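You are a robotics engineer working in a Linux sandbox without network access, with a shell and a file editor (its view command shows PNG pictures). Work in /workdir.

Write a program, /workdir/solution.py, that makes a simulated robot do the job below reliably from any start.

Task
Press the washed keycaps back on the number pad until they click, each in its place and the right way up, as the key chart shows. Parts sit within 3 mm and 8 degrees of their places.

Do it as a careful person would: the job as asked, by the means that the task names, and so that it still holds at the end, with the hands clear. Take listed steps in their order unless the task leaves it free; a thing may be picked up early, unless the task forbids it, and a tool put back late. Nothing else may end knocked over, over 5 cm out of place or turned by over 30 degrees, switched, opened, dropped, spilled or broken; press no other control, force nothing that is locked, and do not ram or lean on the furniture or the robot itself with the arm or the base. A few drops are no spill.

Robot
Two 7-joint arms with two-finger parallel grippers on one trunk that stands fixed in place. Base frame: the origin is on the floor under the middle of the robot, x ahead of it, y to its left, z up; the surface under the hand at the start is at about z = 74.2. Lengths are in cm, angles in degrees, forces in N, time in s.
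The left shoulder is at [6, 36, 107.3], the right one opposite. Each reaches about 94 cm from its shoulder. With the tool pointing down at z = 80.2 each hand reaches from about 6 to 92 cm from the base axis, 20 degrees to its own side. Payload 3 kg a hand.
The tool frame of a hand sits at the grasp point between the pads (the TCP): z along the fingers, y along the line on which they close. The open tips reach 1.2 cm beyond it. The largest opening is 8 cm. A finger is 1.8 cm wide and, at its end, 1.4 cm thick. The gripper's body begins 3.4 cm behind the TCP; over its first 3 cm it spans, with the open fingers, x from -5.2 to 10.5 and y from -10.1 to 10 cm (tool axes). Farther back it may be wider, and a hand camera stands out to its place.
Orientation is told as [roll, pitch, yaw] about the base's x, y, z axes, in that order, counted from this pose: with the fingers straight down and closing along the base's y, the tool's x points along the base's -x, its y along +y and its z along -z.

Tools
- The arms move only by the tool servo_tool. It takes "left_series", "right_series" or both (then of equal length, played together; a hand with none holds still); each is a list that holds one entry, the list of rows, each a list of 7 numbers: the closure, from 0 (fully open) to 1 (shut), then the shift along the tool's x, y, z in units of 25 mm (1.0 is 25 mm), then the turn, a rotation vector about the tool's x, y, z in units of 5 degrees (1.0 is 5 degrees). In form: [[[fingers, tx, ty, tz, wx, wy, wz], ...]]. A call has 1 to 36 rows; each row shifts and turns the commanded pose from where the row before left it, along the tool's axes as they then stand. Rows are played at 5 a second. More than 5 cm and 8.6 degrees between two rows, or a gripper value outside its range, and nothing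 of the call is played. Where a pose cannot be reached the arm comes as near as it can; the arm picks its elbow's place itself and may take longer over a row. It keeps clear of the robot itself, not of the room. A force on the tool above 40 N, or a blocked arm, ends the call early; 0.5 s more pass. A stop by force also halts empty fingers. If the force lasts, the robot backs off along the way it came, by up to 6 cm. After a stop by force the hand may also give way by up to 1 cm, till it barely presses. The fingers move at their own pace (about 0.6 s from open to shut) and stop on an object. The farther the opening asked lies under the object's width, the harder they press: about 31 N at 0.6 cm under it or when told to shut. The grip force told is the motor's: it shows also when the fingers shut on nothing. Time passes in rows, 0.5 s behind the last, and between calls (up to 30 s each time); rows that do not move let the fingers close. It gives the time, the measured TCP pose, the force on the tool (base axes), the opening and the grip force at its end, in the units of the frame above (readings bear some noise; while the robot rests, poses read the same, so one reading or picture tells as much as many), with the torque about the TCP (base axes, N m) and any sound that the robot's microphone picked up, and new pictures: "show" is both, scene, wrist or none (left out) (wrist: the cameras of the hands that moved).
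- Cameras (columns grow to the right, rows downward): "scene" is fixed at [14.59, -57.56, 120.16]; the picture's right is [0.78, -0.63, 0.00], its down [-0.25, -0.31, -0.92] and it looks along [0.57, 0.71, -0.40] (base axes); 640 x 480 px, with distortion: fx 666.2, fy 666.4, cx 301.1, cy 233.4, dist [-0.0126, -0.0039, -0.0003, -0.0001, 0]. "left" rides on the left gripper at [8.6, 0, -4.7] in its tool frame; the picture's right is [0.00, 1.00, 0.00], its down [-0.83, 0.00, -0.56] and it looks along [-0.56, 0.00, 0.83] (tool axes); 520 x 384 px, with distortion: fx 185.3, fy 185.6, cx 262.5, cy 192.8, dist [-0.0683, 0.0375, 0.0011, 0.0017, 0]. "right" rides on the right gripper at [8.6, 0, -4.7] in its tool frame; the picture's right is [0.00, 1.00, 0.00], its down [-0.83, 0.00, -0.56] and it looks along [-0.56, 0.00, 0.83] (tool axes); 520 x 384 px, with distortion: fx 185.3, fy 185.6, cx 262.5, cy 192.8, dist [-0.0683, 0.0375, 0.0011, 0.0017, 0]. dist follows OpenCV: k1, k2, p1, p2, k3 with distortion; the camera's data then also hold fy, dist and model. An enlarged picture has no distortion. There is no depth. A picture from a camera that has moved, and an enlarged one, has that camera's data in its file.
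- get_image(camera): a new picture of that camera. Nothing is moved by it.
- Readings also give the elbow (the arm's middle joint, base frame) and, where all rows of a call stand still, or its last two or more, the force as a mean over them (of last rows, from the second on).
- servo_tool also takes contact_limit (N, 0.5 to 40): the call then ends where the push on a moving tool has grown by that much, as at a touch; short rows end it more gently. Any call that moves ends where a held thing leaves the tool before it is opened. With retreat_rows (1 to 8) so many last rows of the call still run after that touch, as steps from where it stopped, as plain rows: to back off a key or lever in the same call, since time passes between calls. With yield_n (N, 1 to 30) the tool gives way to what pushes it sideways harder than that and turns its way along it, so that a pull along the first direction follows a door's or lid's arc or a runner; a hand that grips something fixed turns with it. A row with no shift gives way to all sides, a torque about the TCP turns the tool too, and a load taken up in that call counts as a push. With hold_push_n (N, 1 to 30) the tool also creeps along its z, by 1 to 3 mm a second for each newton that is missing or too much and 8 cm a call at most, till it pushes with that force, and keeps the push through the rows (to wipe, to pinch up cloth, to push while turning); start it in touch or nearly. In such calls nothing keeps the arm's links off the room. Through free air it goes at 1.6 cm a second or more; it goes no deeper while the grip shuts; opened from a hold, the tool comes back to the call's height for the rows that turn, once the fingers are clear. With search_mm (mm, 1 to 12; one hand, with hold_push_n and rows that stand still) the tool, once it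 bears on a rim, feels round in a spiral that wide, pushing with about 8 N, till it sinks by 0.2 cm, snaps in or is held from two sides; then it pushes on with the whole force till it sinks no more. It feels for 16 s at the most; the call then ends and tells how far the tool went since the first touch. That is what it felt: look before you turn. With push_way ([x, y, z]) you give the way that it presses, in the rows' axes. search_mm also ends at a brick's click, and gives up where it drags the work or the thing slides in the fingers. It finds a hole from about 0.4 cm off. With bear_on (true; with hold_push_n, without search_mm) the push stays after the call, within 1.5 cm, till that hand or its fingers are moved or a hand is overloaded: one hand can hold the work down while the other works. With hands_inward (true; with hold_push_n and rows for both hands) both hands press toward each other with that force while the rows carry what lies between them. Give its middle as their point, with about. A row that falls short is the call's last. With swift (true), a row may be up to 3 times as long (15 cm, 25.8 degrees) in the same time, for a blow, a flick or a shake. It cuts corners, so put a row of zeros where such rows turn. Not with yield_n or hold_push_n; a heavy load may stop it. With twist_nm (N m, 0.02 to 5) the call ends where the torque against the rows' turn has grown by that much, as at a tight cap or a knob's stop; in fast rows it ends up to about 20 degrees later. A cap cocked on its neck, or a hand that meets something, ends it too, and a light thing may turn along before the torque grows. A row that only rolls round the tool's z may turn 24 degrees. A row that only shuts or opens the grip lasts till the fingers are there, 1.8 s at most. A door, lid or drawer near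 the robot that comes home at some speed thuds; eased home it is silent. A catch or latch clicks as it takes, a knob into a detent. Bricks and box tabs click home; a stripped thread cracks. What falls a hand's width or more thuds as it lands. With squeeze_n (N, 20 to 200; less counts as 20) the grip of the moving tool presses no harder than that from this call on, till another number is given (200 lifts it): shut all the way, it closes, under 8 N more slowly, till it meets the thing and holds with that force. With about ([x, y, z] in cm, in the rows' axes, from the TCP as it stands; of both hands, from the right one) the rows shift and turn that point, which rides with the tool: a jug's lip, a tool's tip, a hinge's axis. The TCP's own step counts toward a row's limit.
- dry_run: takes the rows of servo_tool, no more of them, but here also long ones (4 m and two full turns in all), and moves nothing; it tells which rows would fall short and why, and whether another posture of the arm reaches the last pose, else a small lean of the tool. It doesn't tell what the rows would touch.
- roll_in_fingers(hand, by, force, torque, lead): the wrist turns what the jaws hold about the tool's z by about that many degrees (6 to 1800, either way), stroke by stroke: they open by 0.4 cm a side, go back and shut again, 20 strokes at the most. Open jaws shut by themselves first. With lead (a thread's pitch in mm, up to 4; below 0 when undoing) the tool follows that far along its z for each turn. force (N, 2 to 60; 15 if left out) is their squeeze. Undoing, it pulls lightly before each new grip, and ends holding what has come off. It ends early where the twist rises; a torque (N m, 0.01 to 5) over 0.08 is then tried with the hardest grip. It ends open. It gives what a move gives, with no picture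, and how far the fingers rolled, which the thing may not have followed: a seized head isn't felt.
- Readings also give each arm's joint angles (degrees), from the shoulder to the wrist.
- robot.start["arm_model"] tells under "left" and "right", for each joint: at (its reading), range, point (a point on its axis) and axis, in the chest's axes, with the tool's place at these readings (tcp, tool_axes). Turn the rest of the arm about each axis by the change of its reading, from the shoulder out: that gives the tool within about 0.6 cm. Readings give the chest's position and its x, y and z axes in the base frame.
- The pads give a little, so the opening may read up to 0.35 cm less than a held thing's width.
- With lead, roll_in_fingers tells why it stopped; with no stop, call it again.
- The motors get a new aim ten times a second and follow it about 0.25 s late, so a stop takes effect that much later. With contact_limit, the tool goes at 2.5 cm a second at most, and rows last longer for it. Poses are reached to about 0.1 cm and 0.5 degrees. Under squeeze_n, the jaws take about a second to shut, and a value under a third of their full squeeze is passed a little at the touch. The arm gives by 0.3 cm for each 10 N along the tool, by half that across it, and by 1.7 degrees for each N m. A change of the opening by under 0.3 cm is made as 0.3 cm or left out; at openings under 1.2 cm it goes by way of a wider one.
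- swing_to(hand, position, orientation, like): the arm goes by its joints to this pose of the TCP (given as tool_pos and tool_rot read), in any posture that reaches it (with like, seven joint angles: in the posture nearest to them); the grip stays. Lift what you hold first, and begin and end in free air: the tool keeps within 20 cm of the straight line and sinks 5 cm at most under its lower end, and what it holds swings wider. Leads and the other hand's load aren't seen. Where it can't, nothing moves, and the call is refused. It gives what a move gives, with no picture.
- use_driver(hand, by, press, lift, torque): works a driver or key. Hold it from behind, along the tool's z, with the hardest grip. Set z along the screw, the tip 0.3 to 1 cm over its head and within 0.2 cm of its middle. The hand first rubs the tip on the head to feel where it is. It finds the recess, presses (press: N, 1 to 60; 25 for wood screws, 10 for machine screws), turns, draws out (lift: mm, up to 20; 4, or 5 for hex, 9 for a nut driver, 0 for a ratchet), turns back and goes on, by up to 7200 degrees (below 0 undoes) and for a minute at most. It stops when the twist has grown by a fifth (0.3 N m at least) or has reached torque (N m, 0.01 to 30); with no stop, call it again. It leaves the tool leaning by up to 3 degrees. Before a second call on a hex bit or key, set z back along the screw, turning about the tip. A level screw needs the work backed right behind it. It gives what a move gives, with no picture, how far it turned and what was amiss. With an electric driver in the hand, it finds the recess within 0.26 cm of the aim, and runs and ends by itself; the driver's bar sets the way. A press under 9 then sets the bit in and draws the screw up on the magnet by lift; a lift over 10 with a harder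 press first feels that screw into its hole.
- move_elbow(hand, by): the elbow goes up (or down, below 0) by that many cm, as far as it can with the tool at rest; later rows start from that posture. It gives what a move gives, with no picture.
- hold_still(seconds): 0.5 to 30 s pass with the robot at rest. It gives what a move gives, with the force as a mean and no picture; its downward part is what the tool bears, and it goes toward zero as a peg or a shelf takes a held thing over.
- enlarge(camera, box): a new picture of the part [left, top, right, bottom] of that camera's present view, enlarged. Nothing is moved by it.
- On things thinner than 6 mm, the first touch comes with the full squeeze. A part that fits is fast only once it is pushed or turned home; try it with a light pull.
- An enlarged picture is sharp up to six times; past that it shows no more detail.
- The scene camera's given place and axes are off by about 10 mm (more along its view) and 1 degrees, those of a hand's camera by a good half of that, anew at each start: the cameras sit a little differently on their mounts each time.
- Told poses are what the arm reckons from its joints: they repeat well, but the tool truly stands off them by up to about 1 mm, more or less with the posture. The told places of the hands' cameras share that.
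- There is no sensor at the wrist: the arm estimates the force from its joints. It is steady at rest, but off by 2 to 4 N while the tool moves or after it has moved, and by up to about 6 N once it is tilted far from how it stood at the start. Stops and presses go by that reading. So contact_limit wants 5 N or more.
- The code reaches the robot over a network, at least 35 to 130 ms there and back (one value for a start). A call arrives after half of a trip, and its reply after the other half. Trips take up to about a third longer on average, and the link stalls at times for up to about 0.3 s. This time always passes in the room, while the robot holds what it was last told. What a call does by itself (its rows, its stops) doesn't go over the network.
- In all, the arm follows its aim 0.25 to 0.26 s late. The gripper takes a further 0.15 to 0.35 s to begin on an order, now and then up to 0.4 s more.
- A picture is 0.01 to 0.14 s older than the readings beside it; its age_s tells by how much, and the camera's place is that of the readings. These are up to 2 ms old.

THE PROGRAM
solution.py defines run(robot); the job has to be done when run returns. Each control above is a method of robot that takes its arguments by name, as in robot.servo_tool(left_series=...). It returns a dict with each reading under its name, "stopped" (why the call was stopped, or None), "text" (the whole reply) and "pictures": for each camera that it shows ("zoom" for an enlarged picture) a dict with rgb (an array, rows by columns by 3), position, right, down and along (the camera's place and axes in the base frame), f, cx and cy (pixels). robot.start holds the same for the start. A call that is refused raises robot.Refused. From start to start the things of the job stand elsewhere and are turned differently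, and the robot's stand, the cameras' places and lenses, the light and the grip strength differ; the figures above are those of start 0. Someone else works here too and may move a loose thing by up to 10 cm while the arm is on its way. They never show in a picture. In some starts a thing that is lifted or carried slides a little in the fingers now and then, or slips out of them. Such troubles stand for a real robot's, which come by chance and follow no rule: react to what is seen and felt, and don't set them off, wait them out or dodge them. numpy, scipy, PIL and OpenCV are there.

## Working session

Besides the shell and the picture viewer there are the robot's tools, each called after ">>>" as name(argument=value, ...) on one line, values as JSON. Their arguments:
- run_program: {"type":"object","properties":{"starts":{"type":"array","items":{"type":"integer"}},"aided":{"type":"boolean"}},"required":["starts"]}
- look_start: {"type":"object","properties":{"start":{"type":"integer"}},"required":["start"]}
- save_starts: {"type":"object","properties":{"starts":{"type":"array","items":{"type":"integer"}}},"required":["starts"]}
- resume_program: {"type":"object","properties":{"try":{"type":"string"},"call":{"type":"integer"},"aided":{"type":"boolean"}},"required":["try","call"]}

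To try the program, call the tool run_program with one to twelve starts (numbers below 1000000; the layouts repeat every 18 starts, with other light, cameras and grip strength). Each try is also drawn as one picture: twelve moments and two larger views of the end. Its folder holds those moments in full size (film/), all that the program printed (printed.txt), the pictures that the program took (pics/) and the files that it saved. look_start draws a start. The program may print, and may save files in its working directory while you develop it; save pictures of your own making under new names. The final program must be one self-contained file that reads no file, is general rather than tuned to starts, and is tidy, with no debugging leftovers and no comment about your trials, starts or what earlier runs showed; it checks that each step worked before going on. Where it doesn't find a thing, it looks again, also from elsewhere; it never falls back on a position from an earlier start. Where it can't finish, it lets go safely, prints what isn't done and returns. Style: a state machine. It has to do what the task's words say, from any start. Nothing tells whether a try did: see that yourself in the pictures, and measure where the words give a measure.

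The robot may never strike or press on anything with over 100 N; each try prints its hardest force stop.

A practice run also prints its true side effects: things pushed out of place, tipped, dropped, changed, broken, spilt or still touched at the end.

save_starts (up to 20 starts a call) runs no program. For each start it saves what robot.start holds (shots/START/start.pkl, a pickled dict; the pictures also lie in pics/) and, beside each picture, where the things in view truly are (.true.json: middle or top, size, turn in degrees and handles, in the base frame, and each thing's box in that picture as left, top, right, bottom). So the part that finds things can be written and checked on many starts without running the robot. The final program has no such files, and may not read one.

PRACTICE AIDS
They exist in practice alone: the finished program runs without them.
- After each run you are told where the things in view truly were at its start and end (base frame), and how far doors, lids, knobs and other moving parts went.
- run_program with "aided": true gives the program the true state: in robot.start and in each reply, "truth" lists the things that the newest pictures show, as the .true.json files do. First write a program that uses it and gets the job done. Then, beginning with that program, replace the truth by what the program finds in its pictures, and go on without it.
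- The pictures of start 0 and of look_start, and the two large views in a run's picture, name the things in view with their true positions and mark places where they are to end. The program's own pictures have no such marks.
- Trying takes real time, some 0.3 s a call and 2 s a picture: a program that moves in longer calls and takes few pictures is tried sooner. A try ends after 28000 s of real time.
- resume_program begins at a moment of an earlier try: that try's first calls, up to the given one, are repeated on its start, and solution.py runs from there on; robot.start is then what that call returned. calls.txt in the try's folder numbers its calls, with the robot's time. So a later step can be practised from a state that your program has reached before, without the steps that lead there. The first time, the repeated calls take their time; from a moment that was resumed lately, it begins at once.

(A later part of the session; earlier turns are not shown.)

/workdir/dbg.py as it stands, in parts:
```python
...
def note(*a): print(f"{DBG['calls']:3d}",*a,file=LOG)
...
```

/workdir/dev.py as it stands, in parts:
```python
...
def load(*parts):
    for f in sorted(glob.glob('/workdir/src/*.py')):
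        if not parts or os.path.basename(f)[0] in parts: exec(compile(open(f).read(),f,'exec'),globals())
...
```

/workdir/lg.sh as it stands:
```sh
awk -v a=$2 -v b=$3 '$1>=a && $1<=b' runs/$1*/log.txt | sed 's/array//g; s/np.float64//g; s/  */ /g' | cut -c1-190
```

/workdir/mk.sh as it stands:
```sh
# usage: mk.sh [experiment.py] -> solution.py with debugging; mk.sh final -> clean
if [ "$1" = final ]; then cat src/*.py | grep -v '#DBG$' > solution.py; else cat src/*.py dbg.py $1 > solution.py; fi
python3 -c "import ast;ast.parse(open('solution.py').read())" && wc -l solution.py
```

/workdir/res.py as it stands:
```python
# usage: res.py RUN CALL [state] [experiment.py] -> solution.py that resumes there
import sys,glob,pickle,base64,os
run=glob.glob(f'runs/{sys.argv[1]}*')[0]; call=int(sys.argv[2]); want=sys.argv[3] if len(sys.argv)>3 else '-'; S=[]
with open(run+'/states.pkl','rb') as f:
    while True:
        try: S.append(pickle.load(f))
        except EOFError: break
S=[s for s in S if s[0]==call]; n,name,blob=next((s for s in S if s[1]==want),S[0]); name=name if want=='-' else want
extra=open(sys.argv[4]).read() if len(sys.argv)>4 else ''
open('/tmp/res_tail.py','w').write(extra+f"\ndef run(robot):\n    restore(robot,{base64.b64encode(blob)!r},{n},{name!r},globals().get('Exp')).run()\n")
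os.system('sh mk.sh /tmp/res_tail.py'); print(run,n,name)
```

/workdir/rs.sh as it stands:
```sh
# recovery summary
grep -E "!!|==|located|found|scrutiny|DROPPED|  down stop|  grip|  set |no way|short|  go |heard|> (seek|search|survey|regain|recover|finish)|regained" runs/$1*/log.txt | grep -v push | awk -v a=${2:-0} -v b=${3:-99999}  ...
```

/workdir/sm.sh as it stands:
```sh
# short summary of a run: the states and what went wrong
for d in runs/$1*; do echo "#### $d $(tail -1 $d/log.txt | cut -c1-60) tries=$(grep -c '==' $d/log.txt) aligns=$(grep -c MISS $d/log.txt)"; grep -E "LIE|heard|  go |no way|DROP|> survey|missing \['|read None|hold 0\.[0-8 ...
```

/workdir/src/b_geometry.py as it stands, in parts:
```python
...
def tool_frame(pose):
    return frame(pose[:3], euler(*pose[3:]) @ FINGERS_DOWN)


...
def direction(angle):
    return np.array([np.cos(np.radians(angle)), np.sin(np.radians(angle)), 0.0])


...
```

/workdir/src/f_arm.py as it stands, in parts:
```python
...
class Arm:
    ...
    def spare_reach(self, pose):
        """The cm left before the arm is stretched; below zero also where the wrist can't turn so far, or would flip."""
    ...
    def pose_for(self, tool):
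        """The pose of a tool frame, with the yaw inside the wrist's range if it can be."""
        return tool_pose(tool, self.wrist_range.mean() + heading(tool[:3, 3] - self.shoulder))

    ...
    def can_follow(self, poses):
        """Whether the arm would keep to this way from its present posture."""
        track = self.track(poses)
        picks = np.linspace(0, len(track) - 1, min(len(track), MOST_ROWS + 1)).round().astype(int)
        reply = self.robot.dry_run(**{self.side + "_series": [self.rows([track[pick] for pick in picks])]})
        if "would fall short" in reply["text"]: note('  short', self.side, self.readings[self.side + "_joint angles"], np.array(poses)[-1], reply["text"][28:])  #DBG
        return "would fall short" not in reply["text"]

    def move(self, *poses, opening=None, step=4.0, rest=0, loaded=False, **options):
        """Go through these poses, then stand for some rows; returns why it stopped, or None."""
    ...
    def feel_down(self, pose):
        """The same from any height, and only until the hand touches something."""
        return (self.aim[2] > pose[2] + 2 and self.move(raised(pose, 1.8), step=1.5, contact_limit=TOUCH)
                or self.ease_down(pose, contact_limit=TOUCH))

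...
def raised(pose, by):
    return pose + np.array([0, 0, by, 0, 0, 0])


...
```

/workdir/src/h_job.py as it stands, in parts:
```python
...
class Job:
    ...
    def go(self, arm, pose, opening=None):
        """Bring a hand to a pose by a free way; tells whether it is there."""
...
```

```bash
cd /workdir && cp -r src src_v3; sh sm.sh 040 7 | grep -v "> review" | cut -c1-120; n=$(grep -m1 "== one" runs/040_start22/log.txt | awk '{print $1}'); sh lg.sh 040_start22 $n $((n+45)) | head -50; grep chart runs/040_start22/log.txt
```

```text
#### runs/040_start19 597 > finish eight t=843 tries=18 aligns=19
#### runs/040_start20 681 > finish minus t=940 tries=22 aligns=19
186 DROPPED [58.06 -1.93 78.68 0.1 0. 89.6 ] None
187 > seek star t=244
250 read None [ 54.19 -29.98 74.22] 
250 > seek six t=325
661 review doubts minus
#### runs/040_start21 619 > finish minus t=818 tries=17 aligns=25
212 heard ['heard: click']
601 review doubts minus
#### runs/040_start22 631 > finish None t=894 tries=21 aligns=20
431 DROPPED [ 88.02 -4.85 78.91 0.1 39.9 208.9 ] None
432 > seek one t=602
#### runs/040_start23 687 > finish minus t=915 tries=22 aligns=22
223 read None [ 56.18 -12.54 73.98] 
223 > seek six t=273
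490 go right [62.9 8.04 77.51 0. -0.2 0.02] [ 0.07 0.03 1.29 -0. -0.1 -0.32] stopped in row 14 (right hand): the held th
491 DROPPED [62.97 8.06 78.8 0. -0.3 -0.2 ] None
492 > seek nine t=649
669 review doubts minus
#### runs/040_start24 614   untwist left [-11.7, 12.5, -2.9, 124.8, 1.0, 42.8, -15 tries=19 aligns=19
#### runs/040_start25 626 > finish eight t=837 tries=21 aligns=18
104 read None [54.49 -1.3 74.17] 
104 > seek zero t=114
#### runs/040_start26 639   untwist left [-12.1, 12.5, -2.6, 125.0, 1.1, 42.3, -15 tries=20 aligns=20
#### runs/040_start27 591 > finish eight t=785 tries=18 aligns=21
471 read None [ 51.15 6.89 74.02] 
471 > seek plus t=617
#### runs/040_start28 1061 > finish eight t=1790 tries=30 aligns=23
169 go left [ 76.73 7.12 79.55 1.05 0.1 -179.81] [-4.58 2.35 1.04 -0.35 0. 5.61] stopped in row 24 (left hand): the held
170 DROPPED [ 72.15 9.47 80.59 0.7 0.1 -174.2 ] None
171 > seek star t=206
180 > search star t=222
205 found 8 [(0.99, 1, ''), (0.99, 1, ''), (0.99, 1, '')]
264 go right [70.97 7.07 79.67 0.51 -0.09 0.18] [ -1.45 -11.59 -0.04 -0.51 0.19 8.32] stopped in row 6 (right hand): the
265 DROPPED [69.5 -4.47 79.63 0.1 0. 8.7 ] None
420 > choose slash t=579
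420 == one make_plan right [ -0.52 0.3 1.68 0. 40. 150. ] [ 67.91 14.97]
420 > approach one t=579
425 posture right [ 88.19 -4.68 80.62 0. 40. 209.03] [3.7, 79.3, 30.1, 51.1, -41.8, 17.2, -172.6]
426 read one [88.72 -4.38 74.14] 
426 both 1 [ 0. 0. 0.] [88.6 -4.53 74.18] 0.0
426 > grasp one t=592
429 down None [-0.06 -0.02 -0.02 0.1 -0.1 -0.09]
431 grip 0.0 0.0 None
431 > dropped one t=601
431 DROPPED [ 88.02 -4.85 78.91 0.1 39.9 208.9 ] None
432 > seek one t=602
436 read one [89.79 -3.44 74.18] 
436 > choose one t=610
436 == five make_plan left [ 0. 0. 1.38 0. 0. 90. ] None
436 > approach five t=610
441 read five [ 74.5 33.64 74.26] 
444 read five [ 74.52 33.62 74.01] 
444 both 2 [-0.07 -0.04 -0.19] [ 74.53 33.61 74.14] 0.0
444 > grasp five t=622
447 down None [-0. 0.05 -0.01 0. -0.2 -0.05]
449 grip 1.72 1.72 None
450 hold 0.99 [-0.02 -0. 0.09 0. 0.69 0.41] [ 0. -0.03 1.28 -0.69 -0. 89.59]
450 > carry five t=630
453 hold 0.99 [ 0.01 -0. -0.01 0. -0.06 -0.06] [-0. -0.03 1.29 -0.62 -0. 89.65]
453 pad 2043 1.0 [ 0.03 0.02 -0.02 0.02 -0.21 -0.1 ]
453 > align five t=638
455 hold 0.99 [-0. -0. -0. -0. 0.1 0.18] [-0. -0.03 1.29 -0.72 -0. 89.47]
455 pad 1900 1.0 [-0.01 0.01 -0. -0.01 0.01 -0. ]
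455 MISS 0.8 [ 0. -0.01 0.01 -0.17 0.28 0.5 ]
455 > release five t=641
457 > inspect five t=645
458 pad 2815 1.0 [-0.01 -0.02 0.02 -0.03 0.05 0.04]
458 LIE 1.0 [ 0. -0.01 -0.03 0.39 0.18 -0.84]
458 > press five t=645
462 push 0.7 [-2.9 1.9 8.8] [ 0. 0.] [ 0.05 -0.01 -0.22 -0.69 -0.16 0.03] ['heard: click'] None
463 push 1.05 [-1.9 0.4 11.4] [-0.12 0.08] [ 0.05 0.02 -0.38 -1.19 0.14 -0.07] ['heard: snap'] None
464 > choose five t=653
464 == nine make_plan right [ 0. 0. 1.38 0. 0. 0. ] [ 73.92 2.97]
464 > approach nine t=653
 10   pad 16 [ 78.6   13.03  75.48] -0.29081917600975643 chart [ 95.65   9.78  74.2 ] 19.0 0.7716490988714954
 69   chart [ 96.96  10.23  74.2 ] 17.0 0.8069842050410942
```

```bash
cd /workdir && sh rs.sh 040_start28 | cut -c1-150 | head -60
```

```text
 69 > survey None t=76
169 go left [ 76.73 7.12 79.55 1.05 0.1 -179.81] [-4.58 2.35 1.04 -0.35 0. 5.61] stopped in row 24 left hand: the held thing left the tool
170 DROPPED [ 72.15 9.47 80.59 0.7 0.1 -174.2 ] None
171 > seek star t=206
180 > search star t=222
199 located [ 72.15 9.47 77.14] 6 [0.65 1 '' 0.65 1 '' 0.65 1 '']
205 found 8 [0.99 1 '' 0.99 1 '' 0.99 1 '']
205 == star pinch_plan left [ 72.15 10.5 77.83 0. -20. 4.18] []
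212 grip 1.75 1.75 None
216 set [ 62.93 7.17 75.84 0. 40. -90.14] None [ 0.04 -0. -0.05 0.1 0.3 -0.16] tilt 2
264 go right [70.97 7.07 79.67 0.51 -0.09 0.18] [ -1.45 -11.59 -0.04 -0.51 0.19 8.32] stopped in row 6 right hand: the held thing left the tool
265 DROPPED [69.5 -4.47 79.63 0.1 0. 8.7 ] None
266 > seek three t=378
284 go right [70.99 7.05 79.6 1.57 0.02 -0.06] [ 0.02 -0.06 0.05 0.03 -0.02 0.16] stopped in row 7 right hand: the held thing left the tool
285 DROPPED [71.03 6.95 79.68 1.6 -0.1 0.1 ] None
297 scrutiny 3 0.11 [-1.26 -0.94 -0.02 -3.79 1.13 -7.52]
297 > seek three t=415
313 > search three t=436
332 located [ 71.03 7.11 77.14] 6 [0.27 -1 '' 0.27 -1 '' 0.26 -1 '']
340 found 8 [0.36 -1 '' 0.36 -1 '' 0.36 -1 '']
340 == three pinch_plan right [ 70.42 -1.48 75.8 0. -20. 3.43] []
349 grip 1.75 1.75 None
353 set [66.9 -7.12 75.8 0. 50. 89.86] None [ 0. -0.01 -0.02 -0.3 -0.1 -0.26] tilt 110
356 > seek three t=553
360 > search three t=558
379 located [66.85 -7.74 75.24] 6 [0.33 -1 '' 0.32 -1 '' 0.32 1 '']
389 found 8 [0.44 -1 '' 0.44 -1 '' 0.43 1 '']
389 == three pinch_plan right [ 66.9 -8.02 75.88 -0. -20. 88.83] []
396 grip 1.75 1.75 None
401 set [ 62.92 3.44 75.8 0. 50. -90.14] None [ 0.03 -0.05 -0.03 -0. 0. -0.36] tilt 34
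487 == enter make_plan right [ -0. 0. 1.62 0. -20. 180. ] [ 62.93 8.08]
497 grip 1.66 1.66 None
501 set [ 62.93 8.08 75.97 0. -19.9 89.86] None [-0.02 0.01 -0.03 -0.3 0.1 0.24] tilt 0
652 == nine make_plan right [ 0. 0. 1.68 0. 35. 80. ] [ 62.93 8.08]
665 grip 1.68 1.68 None
669 set [ 62.98 8.08 76.06 0. 35.15 179.86] None [ 0.05 -0.03 0.06 -0.2 -0.05 -0.06] tilt 0
688 heard ['heard: click click click click']
688 go left [ 74.84 7.05 79.7 -0.54 -0.11 -179.96] [-0.71 0.05 0.05 -0.16 0.11 5.76] stopped in row 13 left hand: the held thing left the tool
689 DROPPED [ 74.12 7.08 79.75 -0.7 0.1 -174.1 ] None
699 scrutiny 3 0.12 [-0.49 -0.13 -0.02 -1.77 1.85 7.96]
699 > seek nine t=1093
708 > search nine t=1108
727 located [ 74.84 7.1 77.14] 6 [0.75 1 '' 0.75 1 '' 0.75 1 '']
733 found 8 [0.96 1 '' 0.96 1 '' 0.96 1 '']
733 == nine pinch_plan left [ 73.59 7.08 78.77 0. 0. 186.91] []
740 grip 1.73 1.73 None
744 set [62.95 8.08 75.76 -0. 5. -0.14] None [ 0.01 0.06 0.03 0.1 0.3 -0.16] tilt 3
817 go left [ 73.82 5.13 79.63 0.45 0.13 0.16] [ -8.55 8.96 -0.02 -0.25 -0.33 -157.76] stopped in row 7 left hand: the held thing left the tool
818 DROPPED [ 65.27 14.08 79.61 0.2 -0.2 -157.6 ] None
819 > seek plus t=1302
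830 > search plus t=1319
849 located [ 65.27 14.08 77.14] 6 [0.46 -1 '' 0.45 -1 '' 0.45 -1 '']
857 found 8 [0.6 -1 '' 0.58 -1 '' 0.58 -1 '']
857 == plus pinch_plan right [ 64.68 12. 75.81 -0. -20. -26.14] []
866 grip 1.72 1.72 None
870 set [66.9 -5.07 76.65 -0. 50. 89.86] None [-0. 0. -0.02 -0.3 0. -0.46] tilt 110
873 > seek plus t=1442
887 > search plus t=1459
908 located [66.92 -7.58 75.24] 6 [0.54 -1 '' 0.54 -1 '' 0.02 -1 '']
914 found 8 [0.7 -1 '' 0.7 -1 '' 0.05 -1 '']
```

```bash
cd /workdir && cat > x8.py <<'EOF'
class Exp(Job):
    def choose(self):
        room=self.room
        for arm,h in ((self.arms[1],-3),(self.arms[0],12)):
            for pitch in (40,45,50):
                def P(d): return arm.pose_for(tool_frame([*(arm.shoulder+d*direction(h))[:2],room.table+2.6,0,pitch,h+180]))
                if not self.go(arm,raised(P(86),4.8),2.5): note('!! no go',arm.side,pitch,arm.spare_reach(raised(P(86),4.8)),P(86)); continue
                for d in (88,88.5,89,89.3,89.6,90):
                    p=P(d); arm.move(raised(p,4.8),rest=2); ok=arm.can_follow([p]); st=arm.feel_down(p)
                    note('!!',arm.side,pitch,d,'spare',round(arm.spare_reach(p),2),round(arm.spare_reach(raised(p,4.8)),2),ok,arm.pose-p,arm.readings[arm.side+'_joint angles'],st and st[:60])
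                    arm.move(raised(p,4.8),rest=2)
        return self.finish
EOF
python3 res.py 040_start22 420 choose x8.py; python3 - <<'EOF'
import pickle
s=pickle.load(open('/workdir/shots/4/start.pkl','rb'))
for k in('left','right'): print(s['arm_model'][k]['range'])
EOF
```

```text
2017 solution.py
runs/040_start22 420 choose
[[-164.0, 164.0], [-99.0, 99.0], [-164.0, 164.0], [6.0, 174.0], [-164.0, 164.0], [-33.0, 179.0], [-209.0, 119.0]]
[[-164.0, 164.0], [-99.0, 99.0], [-164.0, 164.0], [6.0, 174.0], [-164.0, 164.0], [-33.0, 179.0], [-209.0, 119.0]]
```

>>> resume_program(try="040_start22", call=420, aided=true)

```text
start 22: the program ran to its end; ended at 693 s after 72 calls; force stops 0; side effects: none; picture: runs/041_start22/film.png
truly, at the start (base frame, cm): slash keycap middle [79.5, 25.4, 74.8], turned 26.0 degrees; star keycap middle [72.4, 23.1, 74.8], turned 106.0 degrees; minus keycap middle [69.2, 30.9, 74.8], turned -41.0 degrees; seven keycap middle [67.3, 9.4, 74.8], turned 165.0 degrees; eight keycap middle [79.6, 34.6, 74.8], turned 111.0 degrees; nine keycap middle [73.2, -15.8, 74.8], turned 18.0 degrees; plus keycap middle [53.5, 21.3, 74.6], turned 23.0 degrees; four keycap middle [83.7, 41.2, 74.8], turned -12.0 degrees; five keycap middle [74.5, 33.7, 74.8], turned -117.0 degrees; six keycap middle [82.3, -22.4, 74.8], turned 141.0 degrees; one keycap middle [88.6, -4.5, 74.8], turned 149.0 degrees; two keycap middle [73.7, 28.1, 74.8], turned -133.0 degrees; three keycap middle [67.4, -6.7, 74.8], turned 24.0 degrees; enter keycap middle [77.7, 1.5, 74.8], turned 47.0 degrees; zero keycap middle [86.0, 3.7, 74.8], turned -24.0 degrees; point keycap middle [89.8, -10.3, 74.8], turned -172.0 degrees
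truly, at the end (base frame, cm): slash keycap middle [81.7, 13.9, 76.8], turned 90.0 degrees; star keycap middle [81.7, 12.0, 76.8], turned 90.0 degrees; minus keycap middle [81.7, 10.1, 76.8], turned 90.0 degrees; seven keycap middle [67.3, 9.4, 74.8], turned 165.0 degrees; eight keycap middle [79.6, 34.6, 74.8], turned 111.0 degrees; nine keycap middle [73.2, -15.8, 74.8], turned 18.0 degrees; plus keycap middle [53.5, 21.3, 74.6], turned 23.0 degrees; four keycap middle [77.9, 15.9, 76.8], turned 89.0 degrees; five keycap middle [74.5, 33.7, 74.8], turned -117.0 degrees; six keycap middle [77.9, 12.0, 76.8], turned 90.0 degrees; one keycap middle [88.6, -4.5, 74.8], turned 149.0 degrees; two keycap middle [73.7, 28.1, 74.8], turned -133.0 degrees; three keycap middle [76.0, 12.0, 76.8], turned 90.0 degrees; enter keycap middle [75.1, 10.1, 76.8], turned 90.0 degrees; zero keycap middle [74.1, 14.9, 76.8], turned 90.0 degrees; point keycap middle [74.1, 12.0, 76.8], turned 90.0 degrees
Not pressed on: seven, eight, nine, plus, five, one, two
```

```bash
cd /workdir && grep -E "!!" runs/041*/log.txt | sed 's/  */ /g' | cut -c1-190; grep -m3 short runs/041*/log.txt | cut -c1-420
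```

```text
428 !! right 40 88 spare 0.98 2.04 True [-0.06 -0.02 -0.03 -0.1 0. -0.3 ] [-12.9, 83.6, 18.3, 43.8, -36.2, 15.6, -162.2] None
433 !! right 40 88.5 spare 0.5 1.71 True [-0.03 -0.03 0.03 -0.1 0. 0.2 ] [-12.3, 86.8, 20.3, 38.1, -34.9, 18.1, -165.8] None
438 !! right 40 89 spare 0.02 1.22 True [-0.01 0.05 0.02 0. 0.1 -0.3 ] [-9.0, 93.1, 20.0, 25.8, -28.9, 22.9, -171.2] None
443 !! right 40 89.3 spare -0.27 0.93 False [-0.19 0. 0.2 0.1 -0.1 0.1 ] [-3.5, 91.3, 1.5, 27.3, -2.2, 21.5, -179.4] None
448 !! right 40 89.6 spare -0.56 0.64 False [-0.27 -0.02 0.93 0. 0.2 0.1 ] [-3.5, 91.0, 1.5, 26.9, -2.1, 21.9, -179.5] None
453 !! right 40 90 spare -0.94 0.25 False [-0.44 0.07 1.92 0.1 -0.3 0.1 ] [-3.0, 89.3, 0.1, 28.1, -0.2, 22.8, -180.0] None
454 !! no go right 45 -2.16099285477357 [ 91.89 -40.5 76.78 0. 45. 177. ]
454 !! no go right 50 -4.47079281659077 [ 91.89 -40.5 76.78 0. 50. 177. ]
463 !! left 40 88 spare 0.98 2.04 True [-0.04 0.03 0.03 0.4 0. 0.3 ] [-23.4, 84.5, 22.1, 43.0, -41.0, 16.7, -161.2] None
468 !! left 40 88.5 spare 0.5 1.71 True [-0.02 -0. 0.03 -0.3 0. -0.2 ] [-22.2, 87.3, 22.8, 37.8, -39.7, 18.8, -163.6] None
473 !! left 40 89 spare 0.02 1.22 True [-0.04 -0.05 0.02 0.1 -0.2 0.1 ] [-19.2, 93.4, 24.2, 25.9, -34.3, 23.6, -170.1] None
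478 !! left 40 89.3 spare -0.27 0.93 False [-0.24 -0.1 0.12 0.2 -0.3 0.1 ] [-13.5, 91.5, 4.8, 27.0, -6.9, 21.9, -177.9] None
483 !! left 40 89.6 spare -0.56 0.64 False [-0.04 0.01 1.86 0.1 0.1 0.1 ] [-13.8, 91.2, 6.1, 25.2, -8.5, 23.7, -177.5] None
488 !! left 40 90 spare -0.94 0.25 False [-0.32 -0. 2.33 -0. -0.1 0.1 ] [-13.4, 89.6, 4.2, 27.4, -6.3, 23.2, -177.9] None
489 !! no go left 45 -2.1609928547735535 [ 90.13 53.88 76.78 0. 45. -168. ]
489 !! no go left 50 -4.470792816590766 [ 90.13 53.88 76.78 0. 50. -168. ]
441   short right [-11.8, 79.8, 17.4, 43.4, -30.2, 19.4, -166.7] [ 95.19 -40.67  76.78   0.    40.   177.  ]  row 2 (row 2: the arm is stretched; short by 0.9 cm and 0.0 degrees; no clear posture reaches the last pose from here)
446   short right [-4.0, 78.4, 1.8, 44.1, -3.3, 17.6, -178.5] [ 95.49 -40.69  76.78   0.    40.   177.  ]  row 2 (row 2: the arm is stretched; short by 1.3 cm and 0.0 degrees; no clear posture reaches the last pose from here)
451   short right [-3.8, 82.4, 1.8, 36.5, -3.0, 21.4, -178.8] [ 95.89 -40.71  76.78   0.    40.   177.  ]  row 1, 2 (row 1: the arm is stretched; short by 0.8 cm and 0.0 degrees; no clear posture reaches the last pose from here)
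```

```bash
cd /workdir && wc -l src/*.py && cat src/g_plan.py
```

```text
   87 src/a_head.py
   56 src/a_legends.py
  111 src/b_geometry.py
  218 src/c_view.py
  187 src/d_caps.py
   88 src/d_find.py
  116 src/e_stray.py
  329 src/f_arm.py
  179 src/g_plan.py
  576 src/h_job.py
 1947 total


# ---------------------------------------------------------------- choosing grips

# grip: the tool in the cap's axes; rests: frames to set the cap down in, or None if it goes straight to its slot.
Plan = namedtuple("Plan", "key arm grip rests")


def grip_frame(turn, pitch, short=0.0):
    """The tool in a cap's axes, the fingers' lowest corner just over the rim and so far short of the middle."""
    lean = np.radians(pitch)
    position = np.sign(pitch) * short * direction(turn)
    position[2] = GRIP_HEIGHT + TIP * np.cos(lean) + FINGER_HALF * abs(np.sin(lean))
    return tool_frame([*position, 0, pitch, turn])


# Grips that will do for bringing a cap nearer, the plainest first; askew, the fingers turn the cap as they shut.
FETCH_GRIPS = [grip_frame(turn + skew, pitch, short) for short, skew, pitch, turn in sorted(
    itertools.product((0, 0.6), (0, 10, -10, 20, -20, 30, -30), range(-25, 51, 5), (0, 90, 270, 180)),
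    key=lambda grip: 50 * grip[0] + 1.5 * abs(grip[1]) + abs(grip[2]))]


def grip_width(key, grip):
    return np.ptp(CAP_SHAPE[key] @ grip[:3, 1])


def pinched(grip):
    """A cap's frame in the tool's axes, once the fingers have turned it square and pushed it to the middle."""
    cap = inverse(grip)
    axis = cap[:3, np.abs(cap[1, :3]).argmax()]
    turn = Rotation.align_vectors([[0, np.sign(axis[1]), 0]], [axis])[0].as_matrix()
    return frame(middle_of(cap) * [1, 0, 1], turn @ cap[:3, :3]) @ frame([0, 0, -CAP_HEIGHT / 2])


def lowest_hold(room, key, grip):
    """How low a cap can be held over its slot with the fingers clear of the pad, also as they open."""
    width = grip_width(key, grip)
    points = apply(room.pad @ frame(SLOT[key]) @ grip, np.vstack([finger_ends(width), finger_ends(width + SLACK)]))
    return max(UNSNAPPED, (room.relief(0.05, key)(points) - points[:, 2]).max() + 0.1)


def release_height(room, key, grip):
    return max(LOW_RELEASE, lowest_hold(room, key, grip))


def can_take(room, arm, key, cap, grip, leeway=0.0):
    pose = arm.pose_for(cap @ grip)
    return (room.allows(arm, pose, raised(pose, LOOK_LIFT), leeway=leeway)
            and room.gap(apply(cap @ grip, finger_ends(grip_width(key, grip) + SLACK)), but=key) > 0.3 - leeway / 2)


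def grips_for_slot(room, arms, key):
    """The (arm, grip) pairs that put a cap on its stem, with the least lean and from lowest down."""
    for pitch in (0, 8, 16, -8, 24):
        options = []
        for turn, arm in itertools.product((0, 90, 270, 180), arms):
            grip = grip_frame(turn, pitch)
            height = release_height(room, key, grip)
            pose = arm.pose_for(room.pad @ frame(SLOT[key] + [0, 0, height]) @ grip)
            if room.allows(arm, pose, raised(pose, LOOK_LIFT)):
                options.append((height, arm, grip))
        if options:
            lowest = min(height for height, _, _ in options)
            return [(arm, grip) for height, arm, grip in options if height < lowest + 0.2]
    return []


def free_places(room, key):
    """Frames for a cap on the table beside the pad, well clear of everything."""
    for ahead, left in sorted(itertools.product(range(-16, 5, 2), range(-22, 23, 2)), key=lambda at: np.hypot(*at)):
        place = apply(room.pad, [ahead, left, -SLIDER_HEIGHT])
        if room.gap(box_around(place, 1.5), but=key) > 2.6:
            yield from (level(place, heading(room.pad[:, 0]) + turn) for turn in (0, 90, -90, 180))


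def make_plan(room, arms, key, failures):
    """How to bring a loose cap to its slot, or to a place from which that can be done; None if neither."""
    cap = upright(room.loose[key])
    arms = sorted(arms, key=lambda arm: max(apart(arm.shoulder, cap[:, 3]), apart(arm.shoulder, room.pad[:, 3])))
    final = deque(grips_for_slot(room, arms, key))
    final.rotate(-failures)
    for arm, grip in final:
        if can_take(room, arm, key, cap, grip):
            return Plan(key, arm, grip, None)
    for grip, arm in itertools.product(FETCH_GRIPS if final else [], arms):
        if can_take(room, arm, key, cap, grip):
            for rest in free_places(room, key):
                if can_take(room, arm, key, rest, grip) and any(
                        can_take(room, other, key, rest, other_grip) for other, other_grip in final):
                    return Plan(key, arm, grip, [rest])
    return None


def bite(key, cap, axis):
    """How much of a cap's two flanks across this axis the fingers cover; where they slope, it counts less."""
    half = np.r_[CAP_HALF[key], CAP_HEIGHT / 2]
    spans = [[-1, 1] if each == axis else np.linspace(-0.92, 0.92, 12) for each in range(3)]
    points = np.array(list(itertools.product(*spans))) * half + [0, 0, half[2]]
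    worth = np.where((points[:, 2] < SKIRT_HEIGHT) & (axis < 2), 1.0, 0.3) * 4 * half.prod() / half[axis] / 144
    x, y, z = apply(cap, points).T
    covered = worth * (np.abs(x) < FINGER_HALF) * (z < TIP - 0.03)
    return min(covered[y > 0].sum(), covered[y < 0].sum())


def tilt_at(pitch, held):
    return tilt_of(tool_frame([0, 0, 0, 0, pitch, 0]) @ held)


def pinches(room, key):
    """(cost, grip) for a cap as it lies. A good one is deep, square to the cap, and lets the hand set it upright."""
    cap = room.loose[key]
    hull = apply(cap, CAP_SHAPE[key])
    relief = room.relief(0.08, key, stems=not room.astride(cap))
    for axis, side, skew, pitch in itertools.product(range(3), (90, -90), (0, 15, -15, 30, -30), (0, -20, 20, 50)):
        yaw = heading(cap[:, axis]) + side + skew
        askew = np.degrees(np.arccos(min(abs(cap[:3, axis] @ direction(yaw + 90)), 1)))
        if askew > 42:
            continue
        tool = tool_frame([*middle_of(cap), 0, pitch, yaw])
        span = apply(inverse(tool), hull)[:, 1]
        half = (np.ptp(span) + SLACK) / 2 + FINGER_THICK
        swept = shell(((-FINGER_HALF, FINGER_HALF), (-half, half), (-0.5, TIP)), 0.4)
        for shift in np.arange(-1.0, 1.1, 0.2):
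            moved = frame(shift * direction(yaw)) @ tool @ frame([0, (span.min() + span.max()) / 2, -0.6])
            points = apply(moved, swept)
            moved[2, 3] += (np.maximum(relief(points), hull[:, 2].min() + 0.03) - points[:, 2]).max() + 0.12
            grip = inverse(cap) @ moved
            hold = bite(key, inverse(grip), axis)
            if hold > 0.04:
                tilt = min(tilt_at(each, pinched(grip)) for each in PITCHES)
                on_end = tilt > MOST_TILT and grip_width(key, grip) < 2 * CAP_HALF[key].max() - 0.5
                yield (askew / 50 - np.sqrt(2 * min(hold, 0.8)) + max(tilt - 15, 0) / 60 + on_end
                       + abs(pitch) / 300 + abs(shift) / 20), grip


def pinch_plan(room, arms, key, failures):
    """How to take hold of a cap in any position, to set it on the table; None if the fingers have no room."""
    cap, tried = room.loose[key], []
    for _, grip in sorted(pinches(room, key), key=lambda pinch: pinch[0]):
        if any(abs(grip[:3, 1] @ plan.grip[:3, 1]) > 0.9 for plan in tried):
            continue
        for arm in sorted(arms, key=lambda arm: apart(arm.shoulder, cap[:, 3])):
            pose = arm.pose_for(cap @ grip)
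            if room.allows(arm, pose, raised(pose, LOOK_LIFT), leeway=0.2):
                tried.append(Plan(key, arm, grip, []))
                break
        if len(tried) > failures:
            break
    return tried[failures % len(tried)] if tried else None


def press_plan(room, arms, key, failures):
    """A plan to press a cap where it lies, if that is nearly straight on its own stem."""
    lie = difference(room.pad @ resting(key), room.loose[key])
    return Plan(key, arms[0], None, None) if failures < 3 and on_stem(lie, 2.5) else None


def rest_frames(room, arm, key, held):
    """Frames for a held cap on a free place of the table: so that it falls upright, if the hand can lean that far.

    Else it is laid on its flank, with room for the grip that will right it.
    """
    goal = 0 if min(tilt_at(pitch, held) for pitch in PITCHES) < MOST_TILT else FLANK_TILT
    for pitch in sorted(PITCHES, key=lambda pitch: abs(tilt_at(pitch, held) - goal) + abs(pitch) / 10):
        for place in free_places(room, key):
            cap = tool_frame([0, 0, 0, 0, pitch, heading(place[:, 0])]) @ held
            lowest = apply(cap, CAP_SHAPE[key])[:, 2].min()
            next_grip = level(place[:3, 3], heading(-cap[:, 2])) @ grip_frame(0, PITCHES[0])
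            if goal == 0 or room.allows(arm, arm.pose_for(next_grip)):
                yield frame(place[:3, 3] - [*middle_of(cap)[:2], lowest]) @ cap


def press_poses(room, arms, key):
    """Each (arm, pose) that has the end of one open finger on a seated cap, and the other beside the keys."""
    for arm, turn, side in itertools.product(arms, (0, 180, 90, 270), (1, -1)):
        top = arm.pad @ level(SLOT[key] + [0, 0, SEAT + CAP_HEIGHT], turn)
        pose = arm.pose_for(top @ tool_frame([0, side * (FULL_OPENING + FINGER_THICK) / 2, TIP, 0, 0, 0]))
        if room.allows(arm, raised(pose, -1), raised(pose, 3)):
            yield arm, pose
```

```bash
cd /workdir && cat src/f_arm.py && cat mk.sh res.py plan1.py
```

```text
# ---------------------------------------------------------------- the arms

def shell(box, spacing):
    """Points on the faces of a box."""
    axes = [np.linspace(low, high, int(np.ceil((high - low) / spacing)) + 1) for low, high in box]
    points = np.array(list(itertools.product(*axes)))
    return points[np.isclose(points[..., None], np.array(box)).any(axis=(1, 2))]


HAND_BODY = np.vstack([shell(box, 1.4) for box in HAND_BOXES])
FINGER_END = shell(((-FINGER_HALF, FINGER_HALF), (0, FINGER_THICK), (-1.0, TIP)), 0.35)


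def finger_ends(opening):
    """Points on the ends of both fingers, in the tool's axes."""
    return np.vstack([(FINGER_END + [0, opening / 2, 0]) * [1, side, 1] for side in (-1, 1)])


def finger_shape(side, opening):
    """A whole finger's corners in the tool's axes; side is 1 or -1."""
    sections = ((TIP, FINGER_HALF, 0.0, FINGER_THICK), (-1.0, 1.0, 0.0, 1.6), (-3.4, 1.2, 1.0, 3.2))
    return np.array([[edge * half, side * (opening / 2 + y), z]
                     for z, half, inner, outer in sections for edge in (-1, 1) for y in (inner, outer)])


class Arm:
    """One arm with its hand and camera."""

    def __init__(self, robot, side):
        self.robot, self.side = robot, side
        self.outward = 1 if side == "left" else -1
        self.readings = robot.start
        model = robot.start["arm_model"][side]
        self.shoulder = np.add(robot.start["chest position"], model["point"][0])
        self.wrist_range = np.sort(np.multiply(model["range"][6], self.outward))
        self.lens = robot.start["pictures"][side]
        self.camera = inverse(self.tool) @ camera_frame(self.lens)
        self.mount = np.eye(4)
        self.pad = None  # the pad as this arm has it
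        self.closure = 0.0
        self.aim = tool_pose(self.tool, 0.0)  # the commanded pose, which the rows continue
        self.doubt = 1.0  # the variance of that, over the variance of a pose at rest

    @property
    def tool(self):
        return tool_frame(np.r_[self.readings[self.side + "_tool_pos"], self.readings[self.side + "_tool_rot"]])

    @property
    def pose(self):
        return tool_pose(self.tool, self.aim[5])

    @property
    def eye(self):
        return (self.tool @ self.camera @ self.mount)[:3, 3]

    @property
    def opening(self):
        return self.readings[self.side + "_opening"]

    @property
    def force(self):
        return np.array(self.readings[self.side + "_ft_force"])

    @property
    def twisted(self):
        """Whether the upper arm has rolled so far that the shoulder may run out of range, or the wrist has flipped."""
        joints = self.readings[self.side + "_joint angles"]
        return abs(joints[2]) > 60 or joints[5] < 0 or abs(joints[4]) > 60 + 2 * abs(self.aim[4])

    def untwist(self, pose):
        """Swing through free air into the plain posture, elbow up, for a pose."""
        bearing = heading(pose[:3] - self.shoulder)
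        like = [-self.outward * bearing, 20, 0, 110, 0, 55, self.outward * (pose[5] - bearing)]
        try:
            self.readings = self.robot.swing_to(hand=self.side, position=pose[:3].tolist(),
                                                orientation=pose[3:].tolist(), like=like)
            self.aim = pose
        except self.robot.Refused as refusal:
            print(f"The {self.side} arm keeps its posture: {refusal}")
        self.aim, self.doubt = self.pose, 100.0
        note('  untwist', self.side, self.readings[self.side + "_joint angles"])  #DBG

    def spare_reach(self, pose):
        """The cm left before the arm is stretched; below zero also where the wrist can't turn so far, or would flip."""
        tool = tool_frame(pose)
        axis = tool[:3, 2]
        inward = self.shoulder - (tool[:3, 3] - WRIST_TO_TCP * axis)
        across = inward - (inward @ axis) * axis
        to_wrist = WRIST_OFFSET * across / np.linalg.norm(across) - inward
        stretch = np.linalg.norm(to_wrist)
        nominal = pose[5] - heading(pose[:3] - self.shoulder)
        turn = nominal + wrap(np.degrees(np.arctan2(across @ tool[:3, 1], across @ tool[:3, 0])) - nominal)
        low, high = self.wrist_range
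        outward, aside = (axis @ direction(heading(to_wrist) + angle) for angle in (0, 90))
        at_wrist = np.arccos(min((FOREARM ** 2 + stretch ** 2 - UPPER_ARM ** 2) / (2 * FOREARM * stretch), 1))
        forearm_dip = np.degrees(at_wrist - np.arcsin(to_wrist[2] / stretch)) + FOREARM_KINK
        bend = np.degrees(np.arctan2(-axis[2], outward) + 0.6 * np.arcsin(abs(aside))) - forearm_dip
        angles = (turn - low - 4, high - 4 - turn, MOST_INWARD_LEAN + np.degrees(np.arcsin(outward)), bend - LEAST_WRIST_BEND)
        return min(UPPER_ARM + FOREARM - stretch, min(angles) / 3)

    def pose_for(self, tool):
        """The pose of a tool frame, with the yaw inside the wrist's range if it can be."""
        return tool_pose(tool, self.wrist_range.mean() + heading(tool[:3, 3] - self.shoulder))

    def track(self, poses, step=4.0):
        track = [self.aim]
        for pose in poses:
            track += steps_between(track[-1], pose, step, min(8.0, 4.0 * step))
        return track

    def rows(self, track):
        frames = [tool_frame(pose) for pose in track]
        return [[self.closure, *(difference(*pair) / ROW_UNITS).tolist()] for pair in zip(frames, frames[1:])]

    def can_follow(self, poses):
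        """Whether the arm would keep to this way from its present posture."""
        track = self.track(poses)
        picks = np.linspace(0, len(track) - 1, min(len(track), MOST_ROWS + 1)).round().astype(int)
        reply = self.robot.dry_run(**{self.side + "_series": [self.rows([track[pick] for pick in picks])]})
        if "would fall short" in reply["text"]: note('  short', self.side, self.readings[self.side + "_joint angles"], np.array(poses)[-1], reply["text"][28:])  #DBG
        return "would fall short" not in reply["text"]

    def move(self, *poses, opening=None, step=4.0, rest=0, loaded=False, **options):
        """Go through these poses, then stand for some rows; returns why it stopped, or None."""
        if opening is not None:
            self.closure = float(np.clip(1 - opening / FULL_OPENING, 0, 1))
        track = self.track(poses, step)
        track += track[-1:] * rest
        rows = self.rows(track)
        self.doubt += (apart(track[0], track[-1]) / 20) ** 2
        for first in range(0, len(rows), MOST_ROWS):
            self.readings = self.robot.servo_tool(**{self.side + "_series": [rows[first:first + MOST_ROWS]]},
                                                  **options)
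            self.aim = track[min(first + MOST_ROWS, len(rows))]
            if self.readings["stopped"]:
                self.aim, self.doubt = self.pose, 100.0
                return self.readings["stopped"]
        lag = self.pose - self.aim
        if rest >= 2 and not loaded:
            if np.abs(lag[:3]).max() > 0.2 or np.abs(lag[3:]).max() > 1:
                self.doubt = 100.0
            gain = self.doubt / (self.doubt + 1)
            self.aim, self.doubt = self.aim + gain * lag, gain + 0.1
        return None

    def ease_down(self, pose, **options):
        """Come down onto a pose ever more slowly, which is how the motors meet it most closely."""
        return self.move(*(raised(pose, by) for by in (1.2, 0.85, 0.55, 0.3, 0.12, 0)), step=1.2, rest=4, **options)

    def feel_down(self, pose):
        """The same from any height, and only until the hand touches something."""
        return (self.aim[2] > pose[2] + 2 and self.move(raised(pose, 1.8), step=1.5, contact_limit=TOUCH)
                or self.ease_down(pose, contact_limit=TOUCH))

    def lift(self, by):
        self.move(raised(self.aim, by), step=1.2, rest=2)

    def holds(self):
        """Whether the shut fingers have something between them."""
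        if self.readings["stopped"]:
            self.move(rest=4)
        return self.opening > LEAST_HOLD

    def press(self, pose):
        """From just above, push down past a pose step by step until something snaps; tells whether it did.

        The arm gives sideways under the load; each step makes up for that, so that the push is straight.
        """
        self.move(raised(pose, 0.3), step=0.5, rest=3)
        at_rest, aside, snapped = self.force, np.zeros(6), False
        for depth in np.arange(0.7, 3.1, 0.35):
            stopped = self.move(raised(pose, -depth) + aside, step=0.4, rest=2, loaded=True)
            force = self.force - at_rest
            snapped = "snap" in self.readings["text"]
            note('    push', round(depth, 2), force, aside[:2], self.pose - pose, heard(self.readings), stopped)  #DBG
            if snapped or stopped or force[2] > MOST_PRESS:
                break
            aside[:2] += SIDE_GIVE * force[:2]
        self.move(raised(pose, 0.3), raised(pose, 2), step=1, rest=2)
        return snapped

    def look(self, points=None):
        """An enlarged picture of these points (of all in view, if none), with the fingers ruled out."""
        size = np.array(self.lens["rgb"].shape[1::-1])
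        low, high = np.zeros(2), size - 1
        if points is not None:
            pixels = View(self.lens, self.tool @ self.camera, self.mount).project(points)
            middle = (pixels.min(axis=0) + pixels.max(axis=0)) / 2
            half = (size - 1) / 2 * np.clip((np.ptp(pixels, axis=0) / size).max(), 1 / MOST_ZOOM, 1)
            middle = np.clip(middle, half, size - 1 - half)
            low, high = middle - half, middle + half
        box = [int(round(edge)) for edge in (*low, *high)]
        picture = self.robot.enlarge(camera=self.side, box=box)["pictures"]["zoom"]
        keep(self, picture)  #DBG
        view = View(picture, self.tool @ self.camera, self.mount)
        for side in (-1, 1):
            view.hide(apply(self.tool, finger_shape(side, self.opening)))
        return view


def steps_between(first, second, step, turn):
    change = np.asarray(second, float) - first
    count = int(np.ceil(max(np.linalg.norm(change[:3]) / step, np.abs(change[3:]).sum() / turn, 1)))
    return [first + change * (k + 1) / count for k in range(count)]


def raised(pose, by):
    return pose + np.array([0, 0, by, 0, 0, 0])


# ---------------------------------------------------------------- the room

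def cap_box(key):
    return *np.outer(CAP_HALF[key], [-1, 1]), (0, CAP_HEIGHT)


def box_around(point, half):
    return point + corners([(-half, half), (-half, half), (0, CAP_HEIGHT)])


class Room:
    """What is known to stand on the table, and the ways between it."""

    def __init__(self):
        self.table = TABLE
        self.pad = None
        self.stand = None
        self.seated = {FITTED}
        self.loose = {}  # the frame of each loose cap that has been read
        self.spots = []  # the places of things that haven't

    def found(self, key, cap):
        self.loose[key] = cap
        self.spots = [spot for spot in self.spots if apart(spot, middle_of(cap)) > 2]

    def known_caps(self):
        return {key: self.pad @ frame(SLOT[key] + [0, 0, SEAT]) for key in self.seated} | self.loose

    def things(self, but=None, stems=True):
        """The pad's case and bare stems, the caps but one, and the unread things: (frame, box)."""
        things = [(self.pad, CASE_BOX)]
        things += [(self.pad @ frame(SLOT[key]), STEM_BOX) for key in KEYS if stems and key not in self.seated]
        things += [(place, cap_box(key)) for key, place in self.known_caps().items() if key != but]
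        return things + [(frame(spot), SPOT_BOX) for spot in self.spots]

    def gap(self, points, but=None):
        """The least gap between these points and the stand or the things on the table but one."""
        if self.stand is None:
            return np.inf
        gaps = [self.off_stand(points).min()]
        points = points[points[:, 2] < self.table + 7]
        if len(points):
            middle = points.mean(axis=0)
            span = np.linalg.norm(points - middle, axis=1).max()
            gaps += [box_gaps(points, place, box).min() for place, box in self.things(but)
                     if apart(place[:, 3], middle) < span + np.ptp(box) + 3]
        return min(gaps)

    def relief(self, margin, but=None, stems=True):
        """A function that gives the height of what is under points, or within a margin of that."""
        to_pad = inverse(level(self.pad[:3, 3] * [1, 1, 0], heading(self.pad[:, 0])))
        solids = np.array([apply(to_pad @ place, corners(box)) for place, box in self.things(but, stems)])
        low, high = solids.min(axis=1), solids.max(axis=1)

        def heights(points):
            at = apply(to_pad, points)[:, None, :2]
            over = ((at > low[:, :2] - margin) & (at < high[:, :2] + margin)).all(axis=2)
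            return np.where(over, high[:, 2], self.table).max(axis=1)
        return heights

    def has_room(self, cap, leeway):
        """Whether a cap can lie so, rather than inside the table or another thing."""
        middle = middle_of(cap)
        gaps = [box_gaps(middle[None], place, box)[0] for place, box in self.things() if box is not SPOT_BOX]
        return min(*gaps, middle[2] - self.table) > 0.35 - leeway

    def astray(self, key):
        """Whether a loose cap lies otherwise than upright on the table."""
        return tilt_of(self.loose[key]) > 8 or self.loose[key][2, 3] > self.table + 0.6

    def astride(self, cap):
        """Whether a cap sits on any of the stems."""
        return tilt_of(cap) < 12 and min(apart(apply(self.pad, slot), cap[:, 3]) for slot in SLOT.values()) < 0.25

    def clearance(self, pose):
        """The least gap between the hand's body and the things around."""
        points = apply(tool_frame(pose), HAND_BODY)
        return min(points[:, 2].min() - self.table, self.gap(np.vstack([points, pose[:3] + [0, 0, 4]])))

    def off_stand(self, points):
        ahead, left, up = apply(inverse(self.stand), points).T
        lean = np.radians(BOARD_LEAN)
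        depth, half, height = np.max(STAND, axis=0)
        return np.max([up * np.sin(lean) - ahead * np.cos(lean), np.abs(left) - half,
                       ahead - depth, up - height], axis=0)

    def allows(self, arm, *poses, leeway=0.0):
        return (all(arm.spare_reach(pose) > SPARE_REACH - leeway for pose in poses)
                and all(self.clearance(pose) > SPARE_GAP - leeway for pose in poses))

    def viewpoint(self, arm, target, distance, angle, pitch=0, yaw=0):
        """A pose with the target this far from the camera and this many degrees off the tool's z, or None.

        The hand leans toward its shoulder and keeps farther off where it must.
        """
        for lean, farther in ((0, 0), (15, 0), (30, 3), (45, 8)):
            sight = (distance + farther) * np.array([-np.sin(np.radians(angle)), 0, np.cos(np.radians(angle))])
            axes = euler(0, -lean, heading(target - arm.shoulder)) @ euler(0, pitch, yaw) @ FINGERS_DOWN
            pose = arm.pose_for(frame(target - axes @ (arm.camera[:3, 3] + sight), axes))
            if self.allows(arm, pose) and pose[2] > self.table + CRUISE_HEIGHT - 0.8 and pitch - lean > -60:
                return pose
        return None

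    def routes(self, arm, goal, height=CRUISE_HEIGHT):
        """Ways that pass over the caps and the pad and keep off the stand, the shortest first."""
        start = arm.aim
        ends = [raised(pose, max(self.table + height - pose[2], 0)) for pose in (start, goal)]
        reach = min(SPARE_REACH, arm.spare_reach(ends[0])) - 0.3
        gap = min(SPARE_GAP, self.clearance(ends[0])) - 0.1
        for pull, lift, lean in DETOURS:
            inner = [raised(pose, lift) * [1, 1, 1, lean, lean, 1]
                     - np.r_[pull * direction(heading(pose[:3] - arm.shoulder)), 0, 0, 0] for pose in ends]
            way = [ends[0], *(inner if pull else []), ends[1]]
            track = [pose for pair in zip(way, way[1:]) for pose in steps_between(*pair, 2.0, 8.0)]
            if all(arm.spare_reach(pose) > reach and self.clearance(pose) > gap for pose in track):
                way = [start, *way, goal]
                yield [pose for before, pose in zip(way, way[1:]) if not np.allclose(before, pose)] or [goal]
# usage: mk.sh [experiment.py] -> solution.py with debugging; mk.sh final -> clean
if [ "$1" = final ]; then cat src/*.py | grep -v '#DBG$' > solution.py; else cat src/*.py dbg.py $1 > solution.py; fi
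python3 -c "import ast;ast.parse(open('solution.py').read())" && wc -l solution.py
# usage: res.py RUN CALL [state] [experiment.py] -> solution.py that resumes there
import sys,glob,pickle,base64,os
run=glob.glob(f'runs/{sys.argv[1]}*')[0]; call=int(sys.argv[2]); want=sys.argv[3] if len(sys.argv)>3 else '-'; S=[]
with open(run+'/states.pkl','rb') as f:
    while True:
        try: S.append(pickle.load(f))
        except EOFError: break
S=[s for s in S if s[0]==call]; n,name,blob=next((s for s in S if s[1]==want),S[0]); name=name if want=='-' else want
extra=open(sys.argv[4]).read() if len(sys.argv)>4 else ''
open('/tmp/res_tail.py','w').write(extra+f"\ndef run(robot):\n    restore(robot,{base64.b64encode(blob)!r},{n},{name!r},globals().get('Exp')).run()\n")
os.system('sh mk.sh /tmp/res_tail.py'); print(run,n,name)
import dev,time; dev.load('a','b','c','d','f','g'); from dev import *
np.set_printoptions(suppress=True,linewidth=200,precision=2)
TR=pk('truth.pkl'); LY=pk('lay.pkl')
class R: pass
for L in range(18):
    r=R(); r.start=pk(f'shots/{L}/start.pkl'); A=[Arm(r,'left'),Arm(r,'right')]
    room=Room(); room.pad=level(LY[L]['pad'],(-15,0,15)[L%3]); room.stand=LY[L]['chart'] if L not in(3,6,13) else level(LY[L]['pad']+[16,0,-2],0)
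    for a in A: a.pad=room.pad
    room.loose={k:level(np.array(t['centre'])-[0,0,.6],t['yaw']-90) for k,t in TR[L].items() if k in KEYS}
    out=[]; t=time.time()
    for k in ORDER:
        if k not in room.loose: out.append(k+'?'); room.seated.add(k); continue
        s=k[:3]+':'
        for i in range(2):
            p=make_plan(room,A,k,0)
            if p is None: s+='NONE'+str(room.loose[k][:2,3]); break
            po=tool_pose(p.grip,90); s+=f'{p.arm.side[0]}{po[5]:.0f}'+(f'/{po[4]:.0f}' if abs(po[4])>1 else '')+('s' if apart(po,[0,0])>.1 else '')
            if p.rests is None:
                h=release_height(room,k,p.grip); s+=f'^{h:.2f}' if h>.31 else ''; break
            room.loose[k]=p.rests[0]; s+='>'
        if not list(press_poses(room,A,k)): s+='NOPRESS'
        del room.loose[k]; room.seated.add(k); out.append(s)
    print(L,' '.join(out),round(time.time()-t,1))
```

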